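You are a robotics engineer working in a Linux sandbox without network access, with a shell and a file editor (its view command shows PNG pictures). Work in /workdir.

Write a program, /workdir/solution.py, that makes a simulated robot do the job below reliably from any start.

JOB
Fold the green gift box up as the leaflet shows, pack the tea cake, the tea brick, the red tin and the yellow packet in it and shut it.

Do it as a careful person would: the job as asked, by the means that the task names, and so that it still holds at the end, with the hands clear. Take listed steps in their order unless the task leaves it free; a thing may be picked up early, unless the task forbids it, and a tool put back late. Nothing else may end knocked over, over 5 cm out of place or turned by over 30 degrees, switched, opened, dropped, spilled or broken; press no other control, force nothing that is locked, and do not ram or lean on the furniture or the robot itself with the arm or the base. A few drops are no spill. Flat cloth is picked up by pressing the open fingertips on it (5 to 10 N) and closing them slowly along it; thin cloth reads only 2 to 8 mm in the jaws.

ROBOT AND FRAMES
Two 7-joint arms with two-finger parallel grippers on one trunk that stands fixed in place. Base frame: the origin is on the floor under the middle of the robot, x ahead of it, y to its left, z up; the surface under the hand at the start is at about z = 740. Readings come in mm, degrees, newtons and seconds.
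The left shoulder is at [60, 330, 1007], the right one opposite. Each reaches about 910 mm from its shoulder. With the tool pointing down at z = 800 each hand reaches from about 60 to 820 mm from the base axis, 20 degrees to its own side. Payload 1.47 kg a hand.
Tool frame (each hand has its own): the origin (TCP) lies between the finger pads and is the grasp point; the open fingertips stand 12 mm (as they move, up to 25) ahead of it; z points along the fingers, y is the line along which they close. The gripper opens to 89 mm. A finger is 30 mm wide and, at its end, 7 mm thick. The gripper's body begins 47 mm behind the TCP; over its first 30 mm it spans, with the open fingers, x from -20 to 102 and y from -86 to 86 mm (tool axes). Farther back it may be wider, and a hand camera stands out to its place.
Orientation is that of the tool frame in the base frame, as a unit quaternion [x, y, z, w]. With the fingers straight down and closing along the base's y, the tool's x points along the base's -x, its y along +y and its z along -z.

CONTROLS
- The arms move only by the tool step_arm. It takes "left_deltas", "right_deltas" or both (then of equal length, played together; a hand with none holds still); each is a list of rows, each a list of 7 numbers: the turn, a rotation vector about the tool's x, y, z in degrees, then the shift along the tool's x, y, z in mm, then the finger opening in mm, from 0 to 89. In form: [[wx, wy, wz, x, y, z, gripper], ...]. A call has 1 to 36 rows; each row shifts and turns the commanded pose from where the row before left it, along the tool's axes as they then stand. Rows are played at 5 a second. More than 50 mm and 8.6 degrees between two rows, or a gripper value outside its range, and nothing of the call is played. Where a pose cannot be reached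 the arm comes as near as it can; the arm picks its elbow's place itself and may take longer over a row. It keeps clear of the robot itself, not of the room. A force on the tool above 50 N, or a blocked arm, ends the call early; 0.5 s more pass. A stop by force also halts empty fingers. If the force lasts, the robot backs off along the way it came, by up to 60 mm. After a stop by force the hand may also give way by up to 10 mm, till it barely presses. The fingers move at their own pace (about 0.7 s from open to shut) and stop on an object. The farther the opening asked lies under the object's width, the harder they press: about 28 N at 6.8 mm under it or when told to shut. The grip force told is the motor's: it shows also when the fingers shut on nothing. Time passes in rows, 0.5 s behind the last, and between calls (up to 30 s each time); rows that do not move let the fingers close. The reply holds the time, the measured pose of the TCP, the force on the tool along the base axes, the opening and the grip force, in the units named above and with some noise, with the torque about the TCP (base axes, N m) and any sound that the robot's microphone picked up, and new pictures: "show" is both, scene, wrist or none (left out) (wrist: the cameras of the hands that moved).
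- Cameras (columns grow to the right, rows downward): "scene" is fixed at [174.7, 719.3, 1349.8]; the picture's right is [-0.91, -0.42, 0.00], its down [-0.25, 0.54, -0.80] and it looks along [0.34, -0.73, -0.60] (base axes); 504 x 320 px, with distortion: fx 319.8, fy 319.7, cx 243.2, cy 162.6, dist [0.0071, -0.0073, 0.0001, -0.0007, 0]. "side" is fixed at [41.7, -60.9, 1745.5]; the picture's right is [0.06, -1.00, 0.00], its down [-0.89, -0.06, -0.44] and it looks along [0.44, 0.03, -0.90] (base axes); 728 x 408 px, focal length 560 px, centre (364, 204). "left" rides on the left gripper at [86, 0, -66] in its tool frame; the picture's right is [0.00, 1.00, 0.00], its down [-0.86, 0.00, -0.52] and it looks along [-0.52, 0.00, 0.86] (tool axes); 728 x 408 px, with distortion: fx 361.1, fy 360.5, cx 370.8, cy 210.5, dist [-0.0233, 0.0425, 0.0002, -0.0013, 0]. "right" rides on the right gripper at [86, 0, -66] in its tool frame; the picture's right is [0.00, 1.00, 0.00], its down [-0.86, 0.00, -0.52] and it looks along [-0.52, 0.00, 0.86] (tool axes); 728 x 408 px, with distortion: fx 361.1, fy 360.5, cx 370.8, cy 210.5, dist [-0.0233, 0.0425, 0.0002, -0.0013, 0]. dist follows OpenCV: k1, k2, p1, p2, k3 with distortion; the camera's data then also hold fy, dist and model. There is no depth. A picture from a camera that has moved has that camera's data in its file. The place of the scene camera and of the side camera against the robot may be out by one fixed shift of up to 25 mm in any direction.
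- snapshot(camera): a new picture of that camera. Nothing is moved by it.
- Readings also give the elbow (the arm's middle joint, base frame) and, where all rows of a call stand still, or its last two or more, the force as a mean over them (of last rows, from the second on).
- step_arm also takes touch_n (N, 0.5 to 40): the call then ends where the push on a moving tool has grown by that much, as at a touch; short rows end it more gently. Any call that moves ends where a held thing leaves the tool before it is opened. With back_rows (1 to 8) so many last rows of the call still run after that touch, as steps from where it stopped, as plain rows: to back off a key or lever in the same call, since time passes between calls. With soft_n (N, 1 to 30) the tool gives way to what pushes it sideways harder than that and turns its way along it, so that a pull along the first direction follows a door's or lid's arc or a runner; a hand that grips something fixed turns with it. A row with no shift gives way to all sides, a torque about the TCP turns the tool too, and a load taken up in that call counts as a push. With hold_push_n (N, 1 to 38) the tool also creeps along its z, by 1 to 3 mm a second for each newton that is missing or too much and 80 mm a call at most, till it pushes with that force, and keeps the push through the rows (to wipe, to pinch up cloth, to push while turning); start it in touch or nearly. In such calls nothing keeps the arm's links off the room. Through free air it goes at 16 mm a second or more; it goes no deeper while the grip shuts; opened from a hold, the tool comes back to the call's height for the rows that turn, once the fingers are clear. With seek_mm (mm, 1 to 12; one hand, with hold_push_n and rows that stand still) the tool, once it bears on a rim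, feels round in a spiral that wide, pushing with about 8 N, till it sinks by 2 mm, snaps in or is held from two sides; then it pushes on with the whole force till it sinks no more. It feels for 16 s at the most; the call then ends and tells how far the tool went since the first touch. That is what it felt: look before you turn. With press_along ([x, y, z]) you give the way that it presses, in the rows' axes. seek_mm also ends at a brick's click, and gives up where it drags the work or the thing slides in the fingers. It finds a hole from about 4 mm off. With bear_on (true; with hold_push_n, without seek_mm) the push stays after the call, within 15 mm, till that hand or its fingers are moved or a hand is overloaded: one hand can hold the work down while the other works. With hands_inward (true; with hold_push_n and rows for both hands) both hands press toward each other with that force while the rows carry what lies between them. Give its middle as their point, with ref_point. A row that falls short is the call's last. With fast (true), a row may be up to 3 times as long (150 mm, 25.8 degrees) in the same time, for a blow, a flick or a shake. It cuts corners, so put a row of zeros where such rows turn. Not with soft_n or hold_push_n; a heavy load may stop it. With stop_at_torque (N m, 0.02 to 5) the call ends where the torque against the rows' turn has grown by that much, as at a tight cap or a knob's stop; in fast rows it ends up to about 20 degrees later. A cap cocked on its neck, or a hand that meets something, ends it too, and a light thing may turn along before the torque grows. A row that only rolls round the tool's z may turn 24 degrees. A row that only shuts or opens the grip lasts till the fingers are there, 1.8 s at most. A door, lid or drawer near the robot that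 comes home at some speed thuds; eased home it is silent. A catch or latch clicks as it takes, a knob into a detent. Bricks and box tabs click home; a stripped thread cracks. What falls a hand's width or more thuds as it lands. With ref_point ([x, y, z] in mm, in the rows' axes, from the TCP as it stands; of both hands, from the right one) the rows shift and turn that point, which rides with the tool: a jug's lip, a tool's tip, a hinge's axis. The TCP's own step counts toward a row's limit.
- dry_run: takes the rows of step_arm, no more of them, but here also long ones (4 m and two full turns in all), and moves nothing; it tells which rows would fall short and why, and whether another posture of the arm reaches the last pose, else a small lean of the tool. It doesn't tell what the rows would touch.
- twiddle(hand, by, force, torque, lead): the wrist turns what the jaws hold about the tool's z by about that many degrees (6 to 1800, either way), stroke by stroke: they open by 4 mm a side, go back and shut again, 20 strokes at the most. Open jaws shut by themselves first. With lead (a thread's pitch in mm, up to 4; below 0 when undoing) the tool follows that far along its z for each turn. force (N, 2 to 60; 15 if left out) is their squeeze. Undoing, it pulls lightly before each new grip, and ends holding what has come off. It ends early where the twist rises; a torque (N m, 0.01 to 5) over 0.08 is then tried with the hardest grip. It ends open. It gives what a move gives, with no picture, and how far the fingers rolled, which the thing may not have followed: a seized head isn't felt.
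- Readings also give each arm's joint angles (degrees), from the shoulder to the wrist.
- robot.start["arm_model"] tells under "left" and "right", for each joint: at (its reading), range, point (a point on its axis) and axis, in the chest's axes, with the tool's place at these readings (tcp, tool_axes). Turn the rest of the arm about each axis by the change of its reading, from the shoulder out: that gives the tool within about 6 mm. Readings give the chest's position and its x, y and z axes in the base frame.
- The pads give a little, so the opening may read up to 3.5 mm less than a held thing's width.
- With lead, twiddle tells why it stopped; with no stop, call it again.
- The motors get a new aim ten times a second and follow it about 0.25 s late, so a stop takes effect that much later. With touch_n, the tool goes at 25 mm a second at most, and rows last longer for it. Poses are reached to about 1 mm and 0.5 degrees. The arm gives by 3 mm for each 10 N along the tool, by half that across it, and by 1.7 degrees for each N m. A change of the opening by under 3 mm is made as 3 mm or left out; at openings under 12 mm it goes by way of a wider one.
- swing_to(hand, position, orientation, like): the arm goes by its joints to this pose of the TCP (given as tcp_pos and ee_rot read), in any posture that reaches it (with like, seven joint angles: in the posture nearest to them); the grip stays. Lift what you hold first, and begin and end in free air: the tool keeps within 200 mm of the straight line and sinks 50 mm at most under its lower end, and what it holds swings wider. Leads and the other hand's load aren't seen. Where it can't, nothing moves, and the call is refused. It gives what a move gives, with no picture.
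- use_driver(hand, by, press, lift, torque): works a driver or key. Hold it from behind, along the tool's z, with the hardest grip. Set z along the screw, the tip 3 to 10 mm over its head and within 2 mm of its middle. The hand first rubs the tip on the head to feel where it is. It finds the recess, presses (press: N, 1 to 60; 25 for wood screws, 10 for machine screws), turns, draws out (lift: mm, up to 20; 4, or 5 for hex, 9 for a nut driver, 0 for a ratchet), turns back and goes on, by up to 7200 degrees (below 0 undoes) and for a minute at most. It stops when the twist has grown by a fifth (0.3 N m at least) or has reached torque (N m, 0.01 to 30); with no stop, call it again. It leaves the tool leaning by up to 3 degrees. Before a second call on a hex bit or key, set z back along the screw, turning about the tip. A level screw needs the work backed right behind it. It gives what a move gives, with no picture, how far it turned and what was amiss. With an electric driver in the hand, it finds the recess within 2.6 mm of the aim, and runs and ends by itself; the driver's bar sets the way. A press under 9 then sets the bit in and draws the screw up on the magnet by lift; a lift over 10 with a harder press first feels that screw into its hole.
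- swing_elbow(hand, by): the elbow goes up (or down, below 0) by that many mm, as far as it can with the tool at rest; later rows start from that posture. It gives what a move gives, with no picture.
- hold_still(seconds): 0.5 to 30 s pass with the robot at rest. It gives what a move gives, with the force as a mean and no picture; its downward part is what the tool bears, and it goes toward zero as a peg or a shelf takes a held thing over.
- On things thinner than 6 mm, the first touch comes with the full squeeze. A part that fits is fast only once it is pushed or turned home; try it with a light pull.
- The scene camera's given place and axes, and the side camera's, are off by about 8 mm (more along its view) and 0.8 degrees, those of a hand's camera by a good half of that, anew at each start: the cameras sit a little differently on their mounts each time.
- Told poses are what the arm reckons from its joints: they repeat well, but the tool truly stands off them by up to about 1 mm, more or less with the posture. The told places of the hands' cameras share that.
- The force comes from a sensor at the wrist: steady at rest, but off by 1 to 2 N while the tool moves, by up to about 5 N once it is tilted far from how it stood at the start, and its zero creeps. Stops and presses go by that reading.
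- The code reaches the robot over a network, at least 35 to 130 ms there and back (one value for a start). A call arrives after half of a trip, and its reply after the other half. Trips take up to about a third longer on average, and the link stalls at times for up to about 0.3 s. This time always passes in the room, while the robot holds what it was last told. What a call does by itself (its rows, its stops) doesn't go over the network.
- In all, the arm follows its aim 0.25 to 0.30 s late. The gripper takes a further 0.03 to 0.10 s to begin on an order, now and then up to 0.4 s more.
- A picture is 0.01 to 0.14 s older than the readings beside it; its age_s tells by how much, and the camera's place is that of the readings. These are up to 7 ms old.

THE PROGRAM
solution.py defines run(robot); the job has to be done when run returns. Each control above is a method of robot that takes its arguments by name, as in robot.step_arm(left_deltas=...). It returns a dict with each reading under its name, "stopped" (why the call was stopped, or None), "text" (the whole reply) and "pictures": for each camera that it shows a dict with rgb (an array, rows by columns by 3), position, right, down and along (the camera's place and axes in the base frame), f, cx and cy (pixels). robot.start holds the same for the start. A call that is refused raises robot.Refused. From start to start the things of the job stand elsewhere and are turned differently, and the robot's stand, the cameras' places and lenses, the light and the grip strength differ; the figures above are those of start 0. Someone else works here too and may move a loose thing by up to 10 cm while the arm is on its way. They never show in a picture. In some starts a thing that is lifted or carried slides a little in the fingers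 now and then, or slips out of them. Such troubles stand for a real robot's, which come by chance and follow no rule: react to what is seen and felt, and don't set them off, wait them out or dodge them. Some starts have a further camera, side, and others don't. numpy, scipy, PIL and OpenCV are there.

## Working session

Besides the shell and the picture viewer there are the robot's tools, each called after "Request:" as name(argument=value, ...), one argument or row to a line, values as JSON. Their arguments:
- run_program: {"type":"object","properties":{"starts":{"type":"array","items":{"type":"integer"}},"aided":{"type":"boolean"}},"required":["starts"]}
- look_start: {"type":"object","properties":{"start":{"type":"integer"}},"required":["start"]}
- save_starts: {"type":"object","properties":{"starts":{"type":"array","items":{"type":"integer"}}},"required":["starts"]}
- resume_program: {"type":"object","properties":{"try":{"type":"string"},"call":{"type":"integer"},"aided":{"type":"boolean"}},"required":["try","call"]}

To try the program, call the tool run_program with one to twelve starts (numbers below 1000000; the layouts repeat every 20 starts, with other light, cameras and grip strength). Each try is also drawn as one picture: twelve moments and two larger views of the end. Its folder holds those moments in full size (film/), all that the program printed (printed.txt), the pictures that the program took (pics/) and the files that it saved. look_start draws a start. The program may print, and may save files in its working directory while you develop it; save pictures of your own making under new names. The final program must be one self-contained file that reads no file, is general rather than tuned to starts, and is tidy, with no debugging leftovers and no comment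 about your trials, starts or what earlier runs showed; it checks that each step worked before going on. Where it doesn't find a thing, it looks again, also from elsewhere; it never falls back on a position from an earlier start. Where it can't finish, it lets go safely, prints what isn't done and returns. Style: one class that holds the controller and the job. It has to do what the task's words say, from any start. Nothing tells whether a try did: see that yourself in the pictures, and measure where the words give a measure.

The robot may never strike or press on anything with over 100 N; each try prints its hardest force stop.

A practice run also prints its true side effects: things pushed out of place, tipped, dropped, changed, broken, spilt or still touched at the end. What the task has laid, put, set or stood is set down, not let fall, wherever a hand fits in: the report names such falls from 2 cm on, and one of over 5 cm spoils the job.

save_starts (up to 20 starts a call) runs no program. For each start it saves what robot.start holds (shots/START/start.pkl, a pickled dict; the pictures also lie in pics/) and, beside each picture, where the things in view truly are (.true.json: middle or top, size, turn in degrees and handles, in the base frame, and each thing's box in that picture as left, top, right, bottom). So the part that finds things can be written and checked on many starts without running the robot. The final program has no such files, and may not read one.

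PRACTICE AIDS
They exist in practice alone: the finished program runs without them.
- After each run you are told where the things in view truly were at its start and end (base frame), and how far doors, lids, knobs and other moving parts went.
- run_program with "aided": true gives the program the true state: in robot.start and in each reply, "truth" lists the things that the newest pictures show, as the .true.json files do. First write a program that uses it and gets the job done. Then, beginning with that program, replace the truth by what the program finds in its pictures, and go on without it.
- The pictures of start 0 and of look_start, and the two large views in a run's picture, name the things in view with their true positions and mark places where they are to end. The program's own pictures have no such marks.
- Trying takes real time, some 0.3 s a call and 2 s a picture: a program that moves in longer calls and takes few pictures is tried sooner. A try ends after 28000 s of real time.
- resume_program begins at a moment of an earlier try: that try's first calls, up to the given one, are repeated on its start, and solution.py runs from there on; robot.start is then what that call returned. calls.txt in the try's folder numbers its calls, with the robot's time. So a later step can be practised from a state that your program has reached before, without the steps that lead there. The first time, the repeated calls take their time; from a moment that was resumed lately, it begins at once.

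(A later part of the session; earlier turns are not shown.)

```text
plan left 20 False 10
swing refused left it found no way there; nothing moved [  87.7  -50.9  -46.3  131.6  -12.5   73.3 -130. ] [ 101.1   61.2  -50.1   55.1   24.9   69.7 -115.8]
swing refused left it found no way there; nothing moved [ -10.   -20.1    0.   130.2   -0.1   69.9 -129.8] [ 101.1   61.2  -50.1   55.1   24.9   69.7 -115.8]
swing refused left it found no way there; nothing moved [ -11.7  -20.1    1.6  130.1    0.4   70.  -116.3] [ 101.1   61.2  -50.1   55.1   24.9   69.7 -115.8]
swing refused left it found no way there; nothing moved [ -11.7  -20.1    1.6  130.1    0.4   70.  -116.3] [ 101.1   61.2  -50.1   55.1   24.9   69.7 -115.8]
Trouble while trying to pack the yellow packet: the left arm finds no way to its place.
  look mis 0.003 vs truth 0.1 2.1 0.2 vs last -0.1 0.2 0.0 front=90/89 top=87/90 inner=93/90 tuck=79/83 rs=90/90 ls=90/89 rfe=90/90 lfe=90/90 rbe=91/92 lbe=90/91 rw=81/82 lw=83/82
Giving up: could not pack the yellow packet. Not done: pack the yellow packet; pack the tea cake; pack the tea brick; pack the red tin; lift the lid; shut the lid.
end t=1020 cpu=202 13:37:06

start 75: the program ran to its end; ended at 1427 s after 602 calls; force stops 0; side effects: none; picture: runs/072_start75/film.png
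truly, at the start (base frame, mm): green gift box middle [567.0, 26.0, 741.0], turned -174.0 degrees; tea cake middle [688.0, 367.0, 750.0], turned -108.0 degrees; green gift box inside top [568.0, 24.0, 743.0], turned -174.0 degrees; tea brick middle [621.0, -398.0, 749.0], turned -105.0 degrees; red tin middle [474.0, 346.0, 750.0], turned 81.0 degrees; yellow packet middle [835.0, -309.0, 750.0], turned -82.0 degrees; green gift box inner wall middle [550.0, 184.0, 741.0], turned to 0.0 degrees (shut 90.0, open 0.0); green gift box wall top middle [553.0, 157.0, 741.0], turned to -0.0 degrees (shut 90.0, open 0.0); green gift box right front ear middle [446.0, 121.0, 741.0], turned to -0.0 degrees (shut 90.0, open 0.0); green gift box front wall middle [556.0, 131.0, 741.0], turned to -0.0 degrees (shut 90.0, open 0.0); green gift box right back ear middle [470.0, -90.0, 741.0], turned to 0.0 degrees (shut 90.0, open 0.0); green gift box right lid wing middle [491.0, -192.0, 741.0], turned to 0.0 degrees (shut 90.0, open 0.0); green gift box left front ear middle [665.0, 145.0, 741.0], turned to -0.0 degrees (shut 90.0, open 0.0); green gift box back wall middle [579.0, -79.0, 741.0], turned to -0.0 degrees (shut 90.0, open 0.0); green gift box right side middle [458.0, 14.0, 741.0], turned to 0.0 degrees (shut 90.0, open 0.0); green gift box lid middle [590.0, -178.0, 741.0], turned to 0.0 degrees (shut 90.0, open 0.0)
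truly, at the end (base frame, mm): green gift box middle [545.0, 57.0, 741.0], turned -178.0 degrees; green gift box inside top [545.0, 56.0, 743.0], turned -178.0 degrees; green gift box wall top middle [542.0, 136.0, 789.0], turned to 88.2 degrees (shut 90.0, open 0.0); green gift box front wall middle [542.0, 139.0, 765.0], turned to 89.4 degrees (shut 90.0, open 0.0); green gift box inner wall middle [542.0, 132.0, 766.0], turned to 90.9 degrees (shut 90.0, open 0.0); green gift box right side middle [458.0, 54.0, 765.0], turned to 89.6 degrees (shut 90.0, open 0.0); green gift box right lid wing middle [463.0, 52.0, 767.0], turned to 88.0 degrees (shut 90.0, open 0.0); green gift box lid middle [545.0, 53.0, 785.0], turned to 92.0 degrees (shut 90.0, open 0.0)
truly, parts that move: green gift box inner wall turns from 90 (shut) to 0 (open) degrees: 0 at the start, 0 to 109.1 on the way, 90.9 at the end; green gift box wall top turns from 90 (shut) to 0 (open) degrees: -0 at the start, -0 to 97.2 on the way, 88.2 at the end; green gift box right front ear turns from 90 (shut) to 0 (open) degrees: -0 at the start, -42.9 to 150.4 on the way, 89.6 at the end; green gift box front wall turns from 90 (shut) to 0 (open) degrees: -0 at the start, -0.2 to 90.6 on the way, 89.4 at the end; green gift box right back ear turns from 90 (shut) to 0 (open) degrees: 0 at the start, -42.8 to 160.5 on the way, 94 at the end; green gift box right lid wing turns from 90 (shut) to 0 (open) degrees: 0 at the start, 0 to 147.6 on the way, 88 at the end; green gift box left front ear turns from 90 (shut) to 0 (open) degrees: -0 at the start, -50.2 to 153 on the way, 89.6 at the end; green gift box back wall turns from 90 (shut) to 0 (open) degrees: -0 at the start, -0.7 to 90.6 on the way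, 90.5 at the end
] g49.7 box 541 58 741 -179 0
  down r [35.9 37.7  9.3] F[-0.3  0.2  0.7] g49.7 box 541 58 741 -179 0
  look mis 0.005 vs truth 1.7 1.5 0.1 vs last -0.0 0.3 0.1 front=90/89 top=87/87 inner=93/92 tuck=83/84 rs=90/90 ls=90/90 rfe=90/90 lfe=90/90 rbe=95/94 lbe=87/88 rw=87/88 lw=85/82
== lift the lid t=1227 cpu=207
pair 28 ('left', 22, 22, 75, 0, 0, 0)
  hover mis 0.003 vs truth -0.1 -0.6 -0.5 vs last -1.8 -2.2 -0.6
  press l [  1.9 -85.9  46.1] F[ 1.2  0.6 20.6] g37.2 box 541 58 741 -179 0
  hover mis 0.006 vs truth -2.2 0.2 -0.0 vs last -2.9 -1.4 -0.2
  pinch r [ 83.9 213.5  19.3] F[ 1.  -0.4  0.3] g3.2 l [  1.7 -86.5  45.6] F[ 1.6  0.1 20.2] g37.2 lid=-0 tuck=84 box 542 58 741 -179 0
  lift r [ 83.2 135.1 124.8] F[1.8 2.8 0.2] g2.9 l [  1.6 -87.1  45.3] F[ 1.1 -0.8 19.3] g37.2 lid=4 tuck=84 box 542 57 743 -179 1
  look mis 0.005 vs truth 1.5 1.8 0.1 vs last 1.8 -0.7 0.0 front=90/89 top=87/87 inner=93/92 back=20/0 tuck=82/84 rs=90/90 ls=90/90 rfe=90/90 lfe=90/90 rbe=95/94 lbe=87/88 rw=87/88 lw=84/82
== shut the lid t=1283 cpu=217
pair 28 ('left', 22, 24, 63, 0, 0, 0)
  hover mis 0.002 vs truth -0.8 0.3 -0.2 vs last -2.3 -1.5 -0.4
  press l [  2.  -85.6  46.4] F[-0.  -0.1 19.1] g37.6 box 543 57 741 -179 0
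  hover mis 0.010 vs truth 1.0 4.5 -0.2 vs last -0.5 2.7 -0.4
  spread r [-57.5  34.9  36.2] F[-0.3  0.3  0.2] g0.0 rs=89 ls=89 box 545 57 741 -178 0
  look mis 0.005 vs truth 1.3 1.4 0.2 vs last 1.8 -0.4 1.1 front=90/89 top=87/87 inner=93/92 back=21/21 tuck=83/84 rs=90/89 ls=90/89 rfe=90/90 lfe=90/90 rbe=95/94 lbe=88/88 rw=87/88 lw=83/82
pair 28 ('left', 22, 22, 68, 0, 0, 0)
  hover mis 0.004 vs truth -1.0 0.1 -0.3 vs last -2.3 -1.3 -0.4
  press l [  2.  -85.4  46.4] F[ 2.2 -0.5 22.2] g37.2 box 545 57 741 -178 0
  hover mis 0.008 vs truth 0.6 3.1 -0.3 vs last -0.7 1.7 -0.5
  push r [-2.5 -9.7 95.9] F[-0.8  1.4  0.9] g36.0 back=91 lid=64 tuck=84 box 545 57 741 -178 0
  tuck r [ -2.2 -19.8  72.4] F[-0.1  1.4  1.4] g36.0 l [  1.8 -86.3  48.6] F[ 2.  -1.5 22.9] g37.6 lid=80 tuck=97 box 545 57 741 -178 0
  press r [ -2.9 -21.7  53.4] F[-0.2  1.5  4.1] g35.6 lid=92 tuck=88 box 545 57 741 -178 0
  free r [ -2.4 -22.7  90.1] F[-0.5  0.   0. ] g36.0 lid=92 tuck=88 rw=88 lw=88 ls=89 box 545 57 741 -178 0
  look mis 0.008 vs truth 1.0 1.7 -0.3 vs last -0.3 0.3 -0.5 front=90/89 top=87/88 inner=93/91 back=88/90 lid=95/92 tuck=88/88 rs=90/89 ls=90/89 rfe=90/90 lfe=90/90 rbe=94/94 lbe=89/90 rw=92/88 lw=88/88
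The box is folded, packed and shut.
end t=1427 cpu=236 13:45:32

start 76: the program ran to its end; ended at 1437 s after 611 calls; force stops 0; side effects: none; picture: runs/072_start76/film.png
truly, at the start (base frame, mm): green gift box middle [572.0, 29.0, 741.0], turned -159.0 degrees; tea cake middle [548.0, 357.0, 750.0], turned -162.0 degrees; green gift box inside top [573.0, 27.0, 743.0], turned -159.0 degrees; tea brick middle [498.0, -319.0, 749.0], turned 55.0 degrees; red tin middle [685.0, 464.0, 750.0], turned 6.0 degrees; yellow packet middle [401.0, -286.0, 750.0], turned -41.0 degrees; green gift box right back ear middle [507.0, -109.0, 741.0], turned to 0.0 degrees (shut 90.0, open 0.0); green gift box right lid wing middle [554.0, -202.0, 741.0], turned to 0.0 degrees (shut 90.0, open 0.0); green gift box right side middle [469.0, -11.0, 741.0], turned to 0.0 degrees (shut 90.0, open 0.0); green gift box back wall middle [610.0, -70.0, 741.0], turned to -0.0 degrees (shut 90.0, open 0.0); green gift box lid middle [646.0, -163.0, 741.0], turned to 0.0 degrees (shut 90.0, open 0.0); green gift box inner wall middle [515.0, 177.0, 741.0], turned to 0.0 degrees (shut 90.0, open 0.0); green gift box wall top middle [525.0, 152.0, 741.0], turned to -0.0 degrees (shut 90.0, open 0.0); green gift box lid flap middle [681.0, -252.0, 741.0], turned to 0.0 degrees (shut 90.0, open 0.0); green gift box front wall middle [534.0, 127.0, 741.0], turned to -0.0 degrees (shut 90.0, open 0.0); green gift box right front ear middle [431.0, 89.0, 741.0], turned to -0.0 degrees (shut 90.0, open 0.0)
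truly, at the end (base frame, mm): green gift box inside top [517.0, 6.0, 743.0], turned -158.0 degrees; green gift box wall top middle [486.0, 80.0, 789.0], turned to 89.6 degrees (shut 90.0, open 0.0); green gift box front wall middle [485.0, 83.0, 765.0], turned to 89.4 degrees (shut 90.0, open 0.0); green gift box inner wall middle [488.0, 76.0, 765.0], turned to 89.5 degrees (shut 90.0, open 0.0); green gift box back wall middle [547.0, -68.0, 765.0], turned to 90.5 degrees (shut 90.0, open 0.0); green gift box right lid wing middle [440.0, -26.0, 767.0], turned to 87.7 degrees (shut 90.0, open 0.0); green gift box right side middle [436.0, -26.0, 765.0], turned to 89.5 degrees (shut 90.0, open 0.0)
truly, parts that move: green gift box right back ear turns from 90 (shut) to 0 (open) degrees: 0 at the start, -44.3 to 158 on the way, 92.3 at the end; green gift box right lid wing turns from 90 (shut) to 0 (open) degrees: 0 at the start, 0 to 145.3 on the way, 87.7 at the end; green gift box right side turns from 90 (shut) to 0 (open) degrees: 0 at the start, 0 to 150.6 on the way, 89.5 at the end; green gift box back wall turns from 90 (shut) to 0 (open) degrees: -0 at the start, -0.7 to 90.6 on the way, 90.5 at the end; green gift box lid turns from 90 (shut) to 0 (open) degrees: 0 at the start, -1 to 91.9 on the way, 91.9 at the end; green gift box inner wall turns from 90 (shut) to 0 (open) degrees: 0 at the start, 0 to 108.8 on the way, 89.5 at the end; green gift box wall top turns from 90 (shut) to 0 (open) degrees: -0 at the start, -0 to 98.2 on the way, 89.6 at the end; green gift box lid flap turns from 90 (shut) to 0 (open) degrees: 0 at the start, 0 to 144.7 on the way, 88.4 at the end
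 5 741 -158 0
  down r [36.8 38.4  5. ] F[0.2 0.2 0.4] g49.6 box 516 5 741 -158 0
  look mis 0.002 vs truth -0.9 1.6 -0.2 vs last 0.0 0.1 0.0 front=90/89 top=87/88 inner=93/91 tuck=83/86 rs=90/90 ls=90/90 rfe=90/90 lfe=90/90 rbe=94/92 lbe=92/91 rw=85/87 lw=83/83
== lift the lid t=1245 cpu=220
pair 28 ('left', 22, 23, 106, 0, 0, 0)
  hover mis 0.002 vs truth -0.4 0.8 -0.3 vs last 0.5 -0.9 -0.1
  press l [  0.7 -85.7  46.1] F[ 0.4  0.8 19.3] g37.2 box 516 5 741 -158 0
  hover mis 0.009 vs truth -2.1 -0.2 0.1 vs last -1.2 -1.8 0.4
  pinch r [ 83.1 213.8  20.2] F[-0.4 -0.6  0.2] g2.8 l [  0.8 -86.   46. ] F[ 0.7  0.1 19.6] g37.2 lid=-0 tuck=86 box 516 5 742 -158 0
  lift r [ 83.7 135.2 125.3] F[ 1.3  3.6 -0.9] g2.8 l [  0.8 -86.5  45.7] F[ 0.7 -1.6 20.1] g37.6 lid=6 tuck=86 box 516 4 743 -159 1
  look mis 0.002 vs truth -0.6 1.1 0.6 vs last 0.3 -0.6 -0.1 front=90/89 top=87/88 inner=93/91 back=17/0 lid=1/-1 tuck=84/86 rs=90/90 ls=90/90 rfe=90/90 lfe=90/90 rbe=94/92 lbe=92/91 rw=86/87 lw=82/83
== shut the lid t=1297 cpu=229
pair 27 ('left', 22, 23, 63, 0, 0, 0)
  hover mis 0.002 vs truth -0.2 0.4 0.5 vs last 0.3 -0.7 -0.2
  press l [  1.  -86.1  45.9] F[ 0.7  0.2 19.6] g36.4 box 516 5 741 -159 0
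  hover mis 0.005 vs truth -1.1 0.3 0.9 vs last -0.5 -0.7 0.3
  spread r [-57.9  34.7  35.9] F[-0.4 -0.3 -0.1] g0.0 rs=89 ls=89 box 517 5 741 -158 0
  look mis 0.002 vs truth -0.4 1.3 0.0 vs last 1.2 0.3 0.4 front=90/89 top=87/88 inner=93/91 back=17/19 lid=2/-1 tuck=83/86 rs=90/89 ls=90/89 rfe=90/90 lfe=90/90 rbe=94/92 lbe=92/91 rw=85/87 lw=82/83
pair 28 ('left', 22, 22, 68, 0, 0, 0)
  hover mis 0.003 vs truth 0.1 0.5 -0.2 vs last 0.5 -0.8 -0.2
  press l [  1.4 -86.4  46. ] F[ 1.6  0.2 19.4] g36.9 box 517 5 741 -158 0
  hover mis 0.019 vs truth -3.0 4.8 -0.4 vs last -2.6 3.4 -0.5
  shift 5.6
  push r [-0.9 -8.8 95.9] F[-0.9  1.3  1.1] g35.6 back=91 lid=63 tuck=86 box 517 5 741 -158 0
  tuck r [ -1.3 -17.1  78.7] F[ 4.4  3.5 12.5] g36.9 l [  1.6 -87.3  48.5] F[ 1.1 -2.7 22. ] g37.6 lid=75 tuck=97 box 517 5 741 -158 0
  press r [ -1.3 -21.8  52.9] F[-0.6 -0.2  5.4] g35.6 lid=92 tuck=88 box 516 7 741 -158 0
  free r [  0.3 -22.   89.4] F[ 0.1 -0.1  0. ] g35.6 lid=92 tuck=88 rw=88 lw=88 ls=90 box 516 7 741 -158 0
  look mis 0.002 vs truth -0.2 1.1 0.4 vs last -0.8 1.8 0.3 front=90/89 top=87/90 inner=93/90 back=91/90 lid=94/92 tuck=88/88 rs=90/89 ls=90/90 rfe=90/90 lfe=90/90 rbe=94/92 lbe=92/91 rw=88/88 lw=88/88
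The box is folded, packed and shut.
end t=1437 cpu=247 13:44:50

start 78: the program ran to its end; ended at 1949 s after 910 calls; force stops 4, the hardest at 71 N; side effects: none; picture: runs/072_start78/film.png
truly, at the start (base frame, mm): green gift box middle [455.0, 59.0, 741.0], turned -149.0 degrees; tea cake middle [747.0, 229.0, 750.0], turned -170.0 degrees; green gift box inside top [456.0, 58.0, 743.0], turned -149.0 degrees; tea brick middle [559.0, -300.0, 749.0], turned -109.0 degrees; red tin middle [619.0, 279.0, 750.0], turned -66.0 degrees; yellow packet middle [652.0, -260.0, 750.0], turned 59.0 degrees; green gift box wall top middle [386.0, 172.0, 741.0], turned to -0.0 degrees (shut 90.0, open 0.0); green gift box front wall middle [400.0, 149.0, 741.0], turned to -0.0 degrees (shut 90.0, open 0.0); green gift box inner wall middle [372.0, 194.0, 741.0], turned to 0.0 degrees (shut 90.0, open 0.0); green gift box left front ear middle [493.0, 208.0, 741.0], turned to -0.0 degrees (shut 90.0, open 0.0); green gift box left side middle [549.0, 117.0, 741.0], turned to 0.0 degrees (shut 90.0, open 0.0); green gift box right front ear middle [305.0, 93.0, 741.0], turned to -0.0 degrees (shut 90.0, open 0.0); green gift box right lid wing middle [479.0, -171.0, 741.0], turned to 0.0 degrees (shut 90.0, open 0.0); green gift box right side middle [361.0, 2.0, 741.0], turned to 0.0 degrees (shut 90.0, open 0.0); green gift box right back ear middle [416.0, -88.0, 741.0], turned to 0.0 degrees (shut 90.0, open 0.0); green gift box lid middle [562.0, -116.0, 741.0], turned to 0.0 degrees (shut 90.0, open 0.0)
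truly, at the end (base frame, mm): green gift box inside top [448.0, 76.0, 743.0], turned -149.0 degrees; green gift box wall top middle [406.0, 145.0, 789.0], turned to 89.2 degrees (shut 90.0, open 0.0); green gift box front wall middle [404.0, 148.0, 765.0], turned to 89.4 degrees (shut 90.0, open 0.0); green gift box inner wall middle [408.0, 142.0, 765.0], turned to 89.9 degrees (shut 90.0, open 0.0); green gift box left side middle [521.0, 123.0, 765.0], turned to 89.4 degrees (shut 90.0, open 0.0); green gift box left lid wing middle [519.0, 119.0, 767.0], turned to 87.7 degrees (shut 90.0, open 0.0); green gift box lid middle [449.0, 74.0, 785.0], turned to 92.0 degrees (shut 90.0, open 0.0); green gift box right lid wing middle [377.0, 33.0, 767.0], turned to 87.7 degrees (shut 90.0, open 0.0); green gift box right side middle [373.0, 33.0, 765.0], turned to 89.5 degrees (shut 90.0, open 0.0)
truly, parts that move: green gift box wall top turns from 90 (shut) to 0 (open) degrees: -0 at the start, -0 to 97.7 on the way, 89.2 at the end; green gift box front wall turns from 90 (shut) to 0 (open) degrees: -0 at the start, -0.1 to 90.6 on the way, 89.4 at the end; green gift box inner wall turns from 90 (shut) to 0 (open) degrees: 0 at the start, 0 to 109.1 on the way, 89.9 at the end; green gift box left front ear turns from 90 (shut) to 0 (open) degrees: -0 at the start, -42 to 152.8 on the way, 89.6 at the end; green gift box left side turns from 90 (shut) to 0 (open) degrees: 0 at the start, 0 to 150.1 on the way, 89.4 at the end; green gift box right front ear turns from 90 (shut) to 0 (open) degrees: -0 at the start, -45.1 to 150.4 on the way, 89.6 at the end; green gift box right lid wing turns from 90 (shut) to 0 (open) degrees: 0 at the start, 0 to 145.2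 on the way, 87.7 at the end; green gift box right side turns from 90 (shut) to 0 (open) degrees: 0 at the start, 0 to 150.8 on the way, 89.5 at the end
7 box 444 78 741 -150 0
  down r [37.4 38.1  4.1] F[-0.4  0.3  0.2] g49.7 box 444 78 741 -150 0
  look mis 0.002 vs truth 0.1 0.8 0.7 vs last -0.0 -0.1 -0.0 front=90/89 top=87/89 inner=93/90 tuck=85/87 rs=90/89 ls=90/90 rfe=90/90 lfe=90/90 rbe=93/92 lbe=90/90 rw=85/86 lw=83/82
== lift the lid t=1761 cpu=337
pair 28 ('left', 23, 23, 64, 0, 0, 0)
  hover mis 0.005 vs truth 0.9 0.1 0.3 vs last 0.8 -0.6 -0.4
  press l [  0.7 -84.9  47.3] F[ 0.4 -1.4 19.1] g36.8 box 444 78 741 -150 0
  hover mis 0.006 vs truth -1.0 -2.2 0.8 vs last -1.1 -2.9 0.0
  pinch r [ 82.7 214.   19.1] F[1.3 0.  2.6] g2.8 l [  0.6 -85.   47.2] F[ 0.6 -1.4 18.7] g36.8 lid=0 tuck=87 box 445 78 741 -149 0
  lift r [ 83.1 134.4 123.3] F[3.3 2.8 2.6] g2.8 l [  0.6 -85.   47.2] F[ 0.7 -1.  18.3] g36.8 lid=4 tuck=87 box 445 77 741 -150 0
  look mis 0.002 vs truth 0.0 0.9 -0.2 vs last 0.9 0.1 0.1 front=90/89 top=87/89 inner=93/90 back=22/0 lid=-2/-1 tuck=85/87 rs=90/89 ls=90/90 rfe=90/90 lfe=90/90 rbe=92/91 lbe=90/90 rw=85/87 lw=82/82
== shut the lid t=1810 cpu=346
pair 25 ('left', 23, 23, 31, 0, 0, 2)
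  hover mis 0.005 vs truth 0.2 0.7 -0.4 vs last 0.2 -0.2 -0.2
  press l [  1.2 -85.6  47.4] F[ 0.7  0.2 19.2] g36.8 box 445 78 741 -150 0
  hover mis 0.005 vs truth -0.8 1.1 1.6 vs last -0.8 0.2 0.8
  spread r [-57.3  55.7  35.2] F[-0.3  0.1  0.2] g0.0 rs=89 ls=89 box 447 78 741 -149 0
  look mis 0.002 vs truth -0.1 0.5 0.4 vs last 1.9 -0.4 0.6 front=90/89 top=87/89 inner=93/90 back=22/21 lid=-2/-1 tuck=85/87 rs=90/89 ls=90/89 rfe=90/90 lfe=90/90 rbe=92/91 lbe=90/90 rw=85/87 lw=82/82
pair 23 ('left', 18, 23, 68, 0, 0, 0)
  hover mis 0.002 vs truth -0.8 0.5 0.2 vs last -0.7 -0.0 -0.2
  press l [ -0.1 -85.2  47.5] F[ 1.6 -1.1 18.1] g36.3 box 447 78 741 -149 0
  hover mis 0.003 vs truth -4.6 -2.2 1.0 vs last -4.5 -2.8 0.5
  push r [-1.1 -9.6 95.4] F[-0.2  1.5  1.2] g35.6 back=91 lid=64 tuck=87 box 447 78 741 -149 0
  tuck r [ -0.9 -19.6  72.6] F[-0.8  0.4  2.1] g35.6 l [ -0.1 -85.8  49.4] F[ 0.1 -3.6 18.6] g36.8 lid=80 tuck=99 box 447 78 741 -149 0
  press r [ -1.5 -21.6  53.2] F[0.6 1.4 4.9] g35.6 lid=92 tuck=88 box 447 78 741 -149 0
  free r [ -1.1 -22.2  90.1] F[-0.4  0.   0.1] g35.6 lid=92 tuck=88 rw=88 lw=88 ls=89 box 447 78 741 -149 0
  look mis 0.005 vs truth 0.8 0.8 0.4 vs last 0.8 0.3 -0.0 front=90/89 top=87/89 inner=93/90 back=88/90 lid=97/92 tuck=88/88 rs=90/90 ls=90/89 rfe=90/90 lfe=90/90 rbe=91/91 lbe=90/90 rw=89/88 lw=88/88
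The box is folded, packed and shut.
end t=1949 cpu=364 13:53:50

start 79: the program ran to its end; ended at 1287 s after 553 calls; force stops 0; side effects: none; picture: runs/072_start79/film.png
truly, at the start (base frame, mm): green gift box middle [414.0, 21.0, 741.0], turned -21.0 degrees; tea cake middle [642.0, 427.0, 750.0], turned 126.0 degrees; green gift box inside top [414.0, 22.0, 743.0], turned -21.0 degrees; tea brick middle [333.0, -417.0, 749.0], turned -167.0 degrees; red tin middle [336.0, 464.0, 750.0], turned -125.0 degrees; yellow packet middle [366.0, -264.0, 750.0], turned 141.0 degrees; green gift box lid middle [488.0, 212.0, 741.0], turned to 0.0 degrees (shut 90.0, open 0.0); green gift box right front ear middle [477.0, -119.0, 741.0], turned to -0.0 degrees (shut 90.0, open 0.0); green gift box left lid wing middle [396.0, 251.0, 741.0], turned to 0.0 degrees (shut 90.0, open 0.0); green gift box lid flap middle [522.0, 301.0, 741.0], turned to 0.0 degrees (shut 90.0, open 0.0); green gift box wall top middle [366.0, -103.0, 741.0], turned to -0.0 degrees (shut 90.0, open 0.0); green gift box inner wall middle [356.0, -127.0, 741.0], turned to 0.0 degrees (shut 90.0, open 0.0); green gift box front wall middle [376.0, -78.0, 741.0], turned to -0.0 degrees (shut 90.0, open 0.0); green gift box back wall middle [452.0, 119.0, 741.0], turned to -0.0 degrees (shut 90.0, open 0.0); green gift box right lid wing middle [582.0, 179.0, 741.0], turned to 0.0 degrees (shut 90.0, open 0.0); green gift box right side middle [516.0, -19.0, 741.0], turned to 0.0 degrees (shut 90.0, open 0.0)
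truly, at the end (base frame, mm): green gift box left back ear middle [388.0, 108.0, 765.0], turned to 90.2 degrees (shut 90.0, open 0.0); green gift box back wall middle [447.0, 96.0, 765.0], turned to 87.2 degrees (shut 90.0, open 0.0); green gift box wall top middle [404.0, -59.0, 789.0], turned to 89.2 degrees (shut 90.0, open 0.0); green gift box front wall middle [403.0, -63.0, 765.0], turned to 89.4 degrees (shut 90.0, open 0.0); green gift box lid flap middle [406.0, -51.0, 775.0], turned to 88.4 degrees (shut 90.0, open 0.0); green gift box inner wall middle [405.0, -56.0, 765.0], turned to 89.9 degrees (shut 90.0, open 0.0); green gift box lid middle [427.0, 23.0, 791.0], turned to 90.8 degrees (shut 90.0, open 0.0); green gift box left lid wing middle [346.0, 42.0, 773.0], turned to 88.2 degrees (shut 90.0, open 0.0); green gift box left side middle [342.0, 40.0, 765.0], turned to 89.6 degrees (shut 90.0, open 0.0)
truly, parts that move: green gift box lid turns from 90 (shut) to 0 (open) degrees: 0 at the start, -0.6 to 91.9 on the way, 90.8 at the end; green gift box right front ear turns from 90 (shut) to 0 (open) degrees: -0 at the start, -43.7 to 153.3 on the way, 89.6 at the end; green gift box left lid wing turns from 90 (shut) to 0 (open) degrees: 0 at the start, 0 to 148 on the way, 88.2 at the end; green gift box lid flap turns from 90 (shut) to 0 (open) degrees: 0 at the start, 0 to 141.7 on the way, 88.4 at the end; green gift box wall top turns from 90 (shut) to 0 (open) degrees: -0 at the start, -0 to 97.9 on the way, 89.2 at the end; green gift box inner wall turns from 90 (shut) to 0 (open) degrees: 0 at the start, 0 to 108.8 on the way, 89.9 at the end; green gift box front wall turns from 90 (shut) to 0 (open) degrees: -0 at the start, -0.1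 to 90.6 on the way, 89.4 at the end; green gift box back wall turns from 90 (shut) to 0 (open) degrees: -0 at the start, -0.5 to 90.6 on the way, 87.2 at the end
 g49.5 box 424 16 741 -15 0
  down l [36.1 38.3  3.9] F[0.2 0.3 1.1] g49.5 box 424 16 741 -15 0
  look mis 0.002 vs truth -0.3 -0.5 -0.2 vs last -0.0 0.1 0.0 front=90/89 top=87/89 inner=93/90 tuck=83/84 rs=90/90 ls=90/91 rfe=90/90 lfe=90/90 rbe=94/92 lbe=94/93 rw=82/82 lw=87/88
== lift the lid t=1101 cpu=187
pair 28 ('right', 24, 24, 39, 0, 0, 0)
  hover mis 0.001 vs truth 0.6 -0.6 -0.2 vs last 0.8 -0.0 0.1
  press r [ -1.4 -86.6  46.9] F[-0.6  1.7 18. ] g36.8 box 424 16 741 -15 0
  hover mis 0.001 vs truth -0.6 0.4 -0.4 vs last -0.3 0.9 -0.2
  pinch l [ 83.  214.   19.7] F[ 0.7 -1.   1.3] g2.8 r [ -1.4 -86.8  46.6] F[-0.9  0.1 18.4] g36.8 lid=0 tuck=84 box 424 16 741 -15 0
  lift l [ 83.  134.7 125.3] F[-1.5  2.5  0.5] g2.8 r [ -1.4 -87.9  46. ] F[-1.1 -1.7 19.4] g36.8 lid=5 tuck=84 box 424 16 743 -16 1
  look mis 0.002 vs truth -0.3 -0.7 0.2 vs last 0.9 -0.1 -0.5 front=90/89 top=87/89 inner=93/90 back=19/0 lid=2/-1 tuck=82/84 rs=90/90 ls=90/91 rfe=90/90 lfe=90/90 rbe=94/92 lbe=95/93 rw=81/82 lw=87/88
== shut the lid t=1144 cpu=196
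pair 27 ('right', 22, 23, 63, 0, 0, 0)
  hover mis 0.001 vs truth -0.7 0.2 0.1 vs last -0.4 0.9 -0.1
  press r [ -1.5 -86.3  46.9] F[-0.2  1.1 18.2] g36.8 box 425 16 741 -16 0
  hover mis 0.008 vs truth -1.7 -0.5 0.2 vs last -1.3 0.2 0.0
  spread l [-58.3  35.1  35.6] F[-0.2 -0.5 -0.2] g0.0 rs=89 ls=89 box 425 16 741 -16 0
  look mis 0.002 vs truth -0.7 -0.2 0.3 vs last -0.3 0.5 0.1 front=90/89 top=87/89 inner=93/90 back=18/21 lid=2/-1 tuck=82/84 rs=90/89 ls=90/89 rfe=90/90 lfe=90/90 rbe=94/92 lbe=94/93 rw=81/82 lw=87/88
pair 28 ('right', 22, 23, 68, 0, 0, 0)
  hover mis 0.003 vs truth -0.6 0.5 0.3 vs last 0.1 0.6 0.0
  press r [ -1.2 -85.5  47.3] F[-1.8 -1.  18.2] g37.2 box 425 16 741 -16 0
  hover mis 0.013 vs truth -2.5 -0.7 0.1 vs last -1.8 -0.5 -0.2
  push l [ 1.2 -9.2 95.1] F[0.4 1.4 0.7] g35.5 back=91 lid=64 tuck=84 box 425 16 741 -16 0
  tuck l [  1.3 -19.3  72.5] F[0.3 1.  2.1] g35.5 r [ -0.8 -85.7  49.4] F[-0.2 -3.1 18.2] g37.5 lid=80 tuck=100 box 425 16 741 -16 0
  press l [  1.8 -21.6  53.6] F[-1.5  0.9  5.1] g35.5 lid=92 tuck=88 box 425 16 741 -16 0
  free l [  2.1 -21.6  90.3] F[-0.2 -0.2 -0.1] g35.2 lid=91 tuck=88 rw=88 lw=88 rs=90 box 425 16 741 -16 0
  look mis 0.006 vs truth 0.0 0.3 0.7 vs last 0.7 0.5 0.4 front=90/89 top=87/89 inner=93/90 back=87/87 lid=111/91 tuck=88/88 rs=90/90 ls=90/90 rfe=90/90 lfe=90/90 rbe=95/92 lbe=93/90 rw=88/88 lw=91/88
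The box is folded, packed and shut.
end t=1287 cpu=216 13:42:20

start 84: the program ran to its end; ended at 1382 s after 611 calls; force stops 0; side effects: none; picture: runs/072_start84/film.png
truly, at the start (base frame, mm): green gift box middle [625.0, -6.0, 741.0], turned -158.0 degrees; tea cake middle [578.0, 425.0, 750.0], turned 32.0 degrees; green gift box inside top [626.0, -7.0, 743.0], turned -158.0 degrees; tea brick middle [617.0, -397.0, 749.0], turned 91.0 degrees; red tin middle [583.0, 236.0, 750.0], turned -89.0 degrees; yellow packet middle [506.0, -266.0, 750.0], turned 138.0 degrees; green gift box right lid wing middle [609.0, -236.0, 741.0], turned to 0.0 degrees (shut 90.0, open 0.0); green gift box right back ear middle [562.0, -143.0, 741.0], turned to 0.0 degrees (shut 90.0, open 0.0); green gift box lid middle [701.0, -197.0, 741.0], turned to 0.0 degrees (shut 90.0, open 0.0); green gift box right front ear middle [484.0, 54.0, 741.0], turned to -0.0 degrees (shut 90.0, open 0.0); green gift box right side middle [523.0, -46.0, 741.0], turned to 0.0 degrees (shut 90.0, open 0.0); green gift box back wall middle [664.0, -104.0, 741.0], turned to -0.0 degrees (shut 90.0, open 0.0); green gift box inner wall middle [567.0, 142.0, 741.0], turned to 0.0 degrees (shut 90.0, open 0.0); green gift box wall top middle [577.0, 117.0, 741.0], turned to -0.0 degrees (shut 90.0, open 0.0); green gift box lid flap middle [736.0, -285.0, 741.0], turned to 0.0 degrees (shut 90.0, open 0.0); green gift box front wall middle [587.0, 92.0, 741.0], turned to -0.0 degrees (shut 90.0, open 0.0)
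truly, at the end (base frame, mm): green gift box inside top [518.0, -11.0, 743.0], turned -160.0 degrees; green gift box wall top middle [490.0, 65.0, 789.0], turned to 86.8 degrees (shut 90.0, open 0.0); green gift box back wall middle [545.0, -86.0, 765.0], turned to 90.5 degrees (shut 90.0, open 0.0); green gift box front wall middle [489.0, 68.0, 765.0], turned to 89.4 degrees (shut 90.0, open 0.0); green gift box inner wall middle [492.0, 61.0, 766.0], turned to 92.3 degrees (shut 90.0, open 0.0); green gift box right lid wing middle [440.0, -40.0, 767.0], turned to 87.7 degrees (shut 90.0, open 0.0); green gift box right side middle [436.0, -39.0, 765.0], turned to 89.5 degrees (shut 90.0, open 0.0)
truly, parts that move: green gift box right lid wing turns from 90 (shut) to 0 (open) degrees: 0 at the start, 0 to 145.8 on the way, 87.7 at the end; green gift box right back ear turns from 90 (shut) to 0 (open) degrees: 0 at the start, -48 to 157.7 on the way, 90.7 at the end; green gift box lid turns from 90 (shut) to 0 (open) degrees: 0 at the start, -0.7 to 91.9 on the way, 91.9 at the end; green gift box right front ear turns from 90 (shut) to 0 (open) degrees: -0 at the start, -48 to 153 on the way, 89.6 at the end; green gift box right side turns from 90 (shut) to 0 (open) degrees: 0 at the start, 0 to 151.5 on the way, 89.5 at the end; green gift box back wall turns from 90 (shut) to 0 (open) degrees: -0 at the start, -0.2 to 90.6 on the way, 90.5 at the end; green gift box inner wall turns from 90 (shut) to 0 (open) degrees: 0 at the start, 0 to 108.4 on the way, 92.3 at the end; green gift box wall top turns from 90 (shut) to 0 (open) degrees: -0 at the start, -0 to 97.9 on the way, 86.8 at the end
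.3 -0.5] g49.6 box 516 -9 741 -160 0
  down r [35.1 39.4  3.9] F[0.4 0.1 0.3] g49.6 box 516 -9 741 -160 0
  look mis 0.002 vs truth -0.6 0.7 0.1 vs last 0.2 -0.1 0.0 front=90/89 top=87/87 inner=93/92 tuck=86/87 rs=90/90 ls=90/90 rfe=90/90 lfe=90/90 rbe=91/91 lbe=92/92 rw=85/87 lw=83/82
== lift the lid t=1203 cpu=198
pair 28 ('left', 24, 24, 39, 0, 0, 0)
  hover mis 0.002 vs truth 0.3 0.4 -0.4 vs last 0.9 -0.3 -0.5
  press l [  2.1 -84.9  47.7] F[ 1.6 -1.8 20.3] g37.6 box 516 -9 741 -160 0
  hover mis 0.001 vs truth 1.0 1.1 0.3 vs last 1.5 0.5 0.2
  pinch r [ 83.3 213.4  19.5] F[ 0.5 -1.2  1.1] g3.2 l [  2.2 -84.8  47.6] F[ 1.5 -1.2 20.2] g37.6 lid=-0 tuck=87 box 516 -9 741 -160 0
  lift r [ 83.6 134.1 124.6] F[ 0.5  3.1 -1.3] g2.7 l [  2.2 -84.8  47.5] F[ 1.1 -1.3 19.4] g37.6 lid=4 tuck=87 box 516 -9 742 -160 1
  look mis 0.002 vs truth -0.6 0.5 -0.1 vs last -0.0 -0.2 -0.2 front=90/89 top=87/87 inner=93/92 back=22/-0 tuck=85/87 rs=90/90 ls=90/90 rfe=90/90 lfe=90/90 rbe=91/91 lbe=92/92 rw=86/87 lw=83/82
== shut the lid t=1244 cpu=207
pair 27 ('left', 22, 23, 63, 0, 0, 0)
  hover mis 0.001 vs truth -0.6 0.4 -0.3 vs last 0.0 -0.1 -0.2
  press l [ -0.1 -86.2  47. ] F[ 0.4 -0.7 19.1] g37.6 box 516 -9 741 -160 0
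  hover mis 0.004 vs truth -0.7 1.7 0.4 vs last -0.1 1.2 0.5
  spread r [-58.3  34.8  37.2] F[ 0.2  0.2 -0.3] g0.0 rs=89 ls=89 box 517 -9 741 -160 0
  look mis 0.002 vs truth -0.5 0.0 0.3 vs last 1.2 -0.5 0.4 front=90/89 top=87/87 inner=93/92 back=21/22 tuck=85/87 rs=90/89 ls=90/89 rfe=90/90 lfe=90/90 rbe=91/91 lbe=91/92 rw=86/87 lw=83/82
pair 28 ('left', 22, 22, 68, 0, 0, 0)
  hover mis 0.003 vs truth -0.7 -0.3 -0.1 vs last -0.2 -0.3 -0.3
  press l [  1.  -85.9  47.4] F[ 1.6  0.1 16.5] g36.4 box 517 -9 741 -160 0
  hover mis 0.002 vs truth -1.4 -0.5 0.2 vs last -0.9 -0.5 -0.1
  push r [-0.1 -9.8 96.1] F[-0.2  1.2  1.1] g36.0 back=91 lid=63 tuck=87 box 517 -9 741 -160 0
  tuck r [ -0.2 -20.3  72.6] F[0.1 0.7 1. ] g36.0 l [  0.8 -86.8  49.7] F[ 1.2 -2.9 19.8] g36.7 lid=80 tuck=98 box 517 -9 741 -160 0
  press r [ -0.7 -22.1  53.6] F[0.2 0.6 3.3] g36.0 lid=92 tuck=88 box 517 -9 741 -160 0
  free r [ -0.4 -21.8  91.8] F[-0.2  0.1  0. ] g35.5 lid=92 tuck=88 rw=88 lw=88 rs=90 box 517 -9 741 -160 0
  look mis 0.006 vs truth 0.1 0.7 0.1 vs last 0.6 0.7 -0.2 front=90/89 top=87/87 inner=93/92 back=89/90 lid=105/92 tuck=88/88 rs=90/90 ls=90/90 rfe=90/90 lfe=90/90 rbe=91/91 lbe=91/92 rw=91/88 lw=88/88
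The box is folded, packed and shut.
end t=1382 cpu=225 13:43:12

start 65: the program ran to its end; ended at 1534 s after 709 calls; force stops 0; side effects: none; picture: runs/072_start65/film.png
truly, at the start (base frame, mm): green gift box middle [578.0, 105.0, 741.0], turned 174.0 degrees; tea cake middle [712.0, 323.0, 750.0], turned 124.0 degrees; green gift box inside top [578.0, 103.0, 743.0], turned 174.0 degrees; tea brick middle [568.0, -280.0, 749.0], turned -18.0 degrees; red tin middle [539.0, 417.0, 750.0], turned 171.0 degrees; yellow packet middle [513.0, -400.0, 750.0], turned -26.0 degrees; green gift box right front ear middle [480.0, 223.0, 741.0], turned to -0.0 degrees (shut 90.0, open 0.0); green gift box right side middle [468.0, 117.0, 741.0], turned to 0.0 degrees (shut 90.0, open 0.0); green gift box front wall middle [589.0, 209.0, 741.0], turned to -0.0 degrees (shut 90.0, open 0.0); green gift box right back ear middle [457.0, 13.0, 741.0], turned to 0.0 degrees (shut 90.0, open 0.0); green gift box wall top middle [592.0, 236.0, 741.0], turned to -0.0 degrees (shut 90.0, open 0.0); green gift box right lid wing middle [456.0, -92.0, 741.0], turned to 0.0 degrees (shut 90.0, open 0.0); green gift box inner wall middle [595.0, 262.0, 741.0], turned to 0.0 degrees (shut 90.0, open 0.0); green gift box lid flap middle [545.0, -194.0, 741.0], turned to 0.0 degrees (shut 90.0, open 0.0); green gift box lid middle [556.0, -99.0, 741.0], turned to 0.0 degrees (shut 90.0, open 0.0); green gift box back wall middle [566.0, 0.0, 741.0], turned to -0.0 degrees (shut 90.0, open 0.0)
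truly, at the end (base frame, mm): green gift box inside top [505.0, 100.0, 743.0], turned -171.0 degrees; green gift box wall top middle [492.0, 179.0, 789.0], turned to 86.6 degrees (shut 90.0, open 0.0); green gift box front wall middle [491.0, 182.0, 765.0], turned to 89.4 degrees (shut 90.0, open 0.0); green gift box inner wall middle [492.0, 175.0, 766.0], turned to 92.5 degrees (shut 90.0, open 0.0); green gift box lid middle [505.0, 97.0, 785.0], turned to 92.0 degrees (shut 90.0, open 0.0); green gift box right side middle [419.0, 87.0, 765.0], turned to 89.6 degrees (shut 90.0, open 0.0); green gift box right lid wing middle [423.0, 86.0, 767.0], turned to 87.7 degrees (shut 90.0, open 0.0); green gift box left lid wing middle [586.0, 113.0, 767.0], turned to 87.7 degrees (shut 90.0, open 0.0); green gift box left side middle [590.0, 116.0, 765.0], turned to 89.4 degrees (shut 90.0, open 0.0)
truly, parts that move: green gift box right front ear turns from 90 (shut) to 0 (open) degrees: -0 at the start, -60.4 to 153.4 on the way, 89.6 at the end; green gift box right side turns from 90 (shut) to 0 (open) degrees: 0 at the start, 0 to 155.1 on the way, 89.6 at the end; green gift box front wall turns from 90 (shut) to 0 (open) degrees: -0 at the start, -0.2 to 90.6 on the way, 89.4 at the end; green gift box right back ear turns from 90 (shut) to 0 (open) degrees: 0 at the start, -60.4 to 161.5 on the way, 93.3 at the end; green gift box wall top turns from 90 (shut) to 0 (open) degrees: -0 at the start, -0 to 97.9 on the way, 86.6 at the end; green gift box right lid wing turns from 90 (shut) to 0 (open) degrees: 0 at the start, 0 to 138.9 on the way, 87.7 at the end; green gift box inner wall turns from 90 (shut) to 0 (open) degrees: 0 at the start, 0 to 108.8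 on the way, 92.5 at the end; green gift box lid flap turns from 90 (shut) to 0 (open) degrees: 0 at the start, 0 to 140.7 on the way, 88.4 at the end
2 741 -171 0
  down r [34.9 38.3  4.2] F[-0.5  0.1  1.3] g49.6 box 502 102 741 -171 0
  look mis 0.003 vs truth 0.5 1.2 -0.6 vs last 0.3 -0.1 -0.0 front=90/89 top=87/86 inner=93/93 tuck=82/83 rs=90/91 ls=90/89 rfe=90/90 lfe=90/90 rbe=94/93 lbe=89/88 rw=83/82 lw=84/83
== lift the lid t=1350 cpu=225
pair 28 ('left', 22, 24, 73, 0, 0, 0)
  hover mis 0.002 vs truth 0.2 -0.3 -0.5 vs last -0.4 -1.5 0.0
  press l [  1.6 -86.5  46.3] F[ 0.8 -0.6 20.8] g36.7 box 502 102 741 -171 0
  hover mis 0.002 vs truth -0.5 0.7 -0.2 vs last -1.1 -0.5 0.3
  pinch r [ 83.4 212.9  20.2] F[ 0.2 -1.3  2.5] g2.8 l [  1.6 -87.1  45.9] F[ 1.1 -0.9 20.1] g36.7 lid=0 tuck=83 box 502 102 741 -172 0
  lift r [ 83.9 134.9 124.7] F[ 1.8  3.3 -0.5] g2.8 l [  1.9 -87.8  45.5] F[ 1.4 -1.  20.1] g36.7 lid=4 tuck=83 box 501 101 743 -172 1
  look mis 0.004 vs truth 0.8 0.7 0.4 vs last 0.3 -0.5 -0.0 front=90/89 top=87/86 inner=93/93 back=19/0 tuck=81/83 rs=90/91 ls=90/89 rfe=90/90 lfe=90/90 rbe=95/93 lbe=89/88 rw=82/82 lw=84/83
== shut the lid t=1396 cpu=233
pair 28 ('left', 22, 23, 63, 0, 0, 0)
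  hover mis 0.002 vs truth 0.6 -0.9 0.3 vs last -0.3 -1.6 -0.1
  press l [  2.  -87.2  45. ] F[ 0.7 -0.9 19.4] g37.5 box 502 102 741 -172 0
  hover mis 0.010 vs truth -0.0 2.0 0.3 vs last -0.8 1.3 -0.1
  spread r [-58.3  35.   35.6] F[-0.3  0.2 -0.1] g0.0 rs=89 ls=89 box 504 101 741 -171 0
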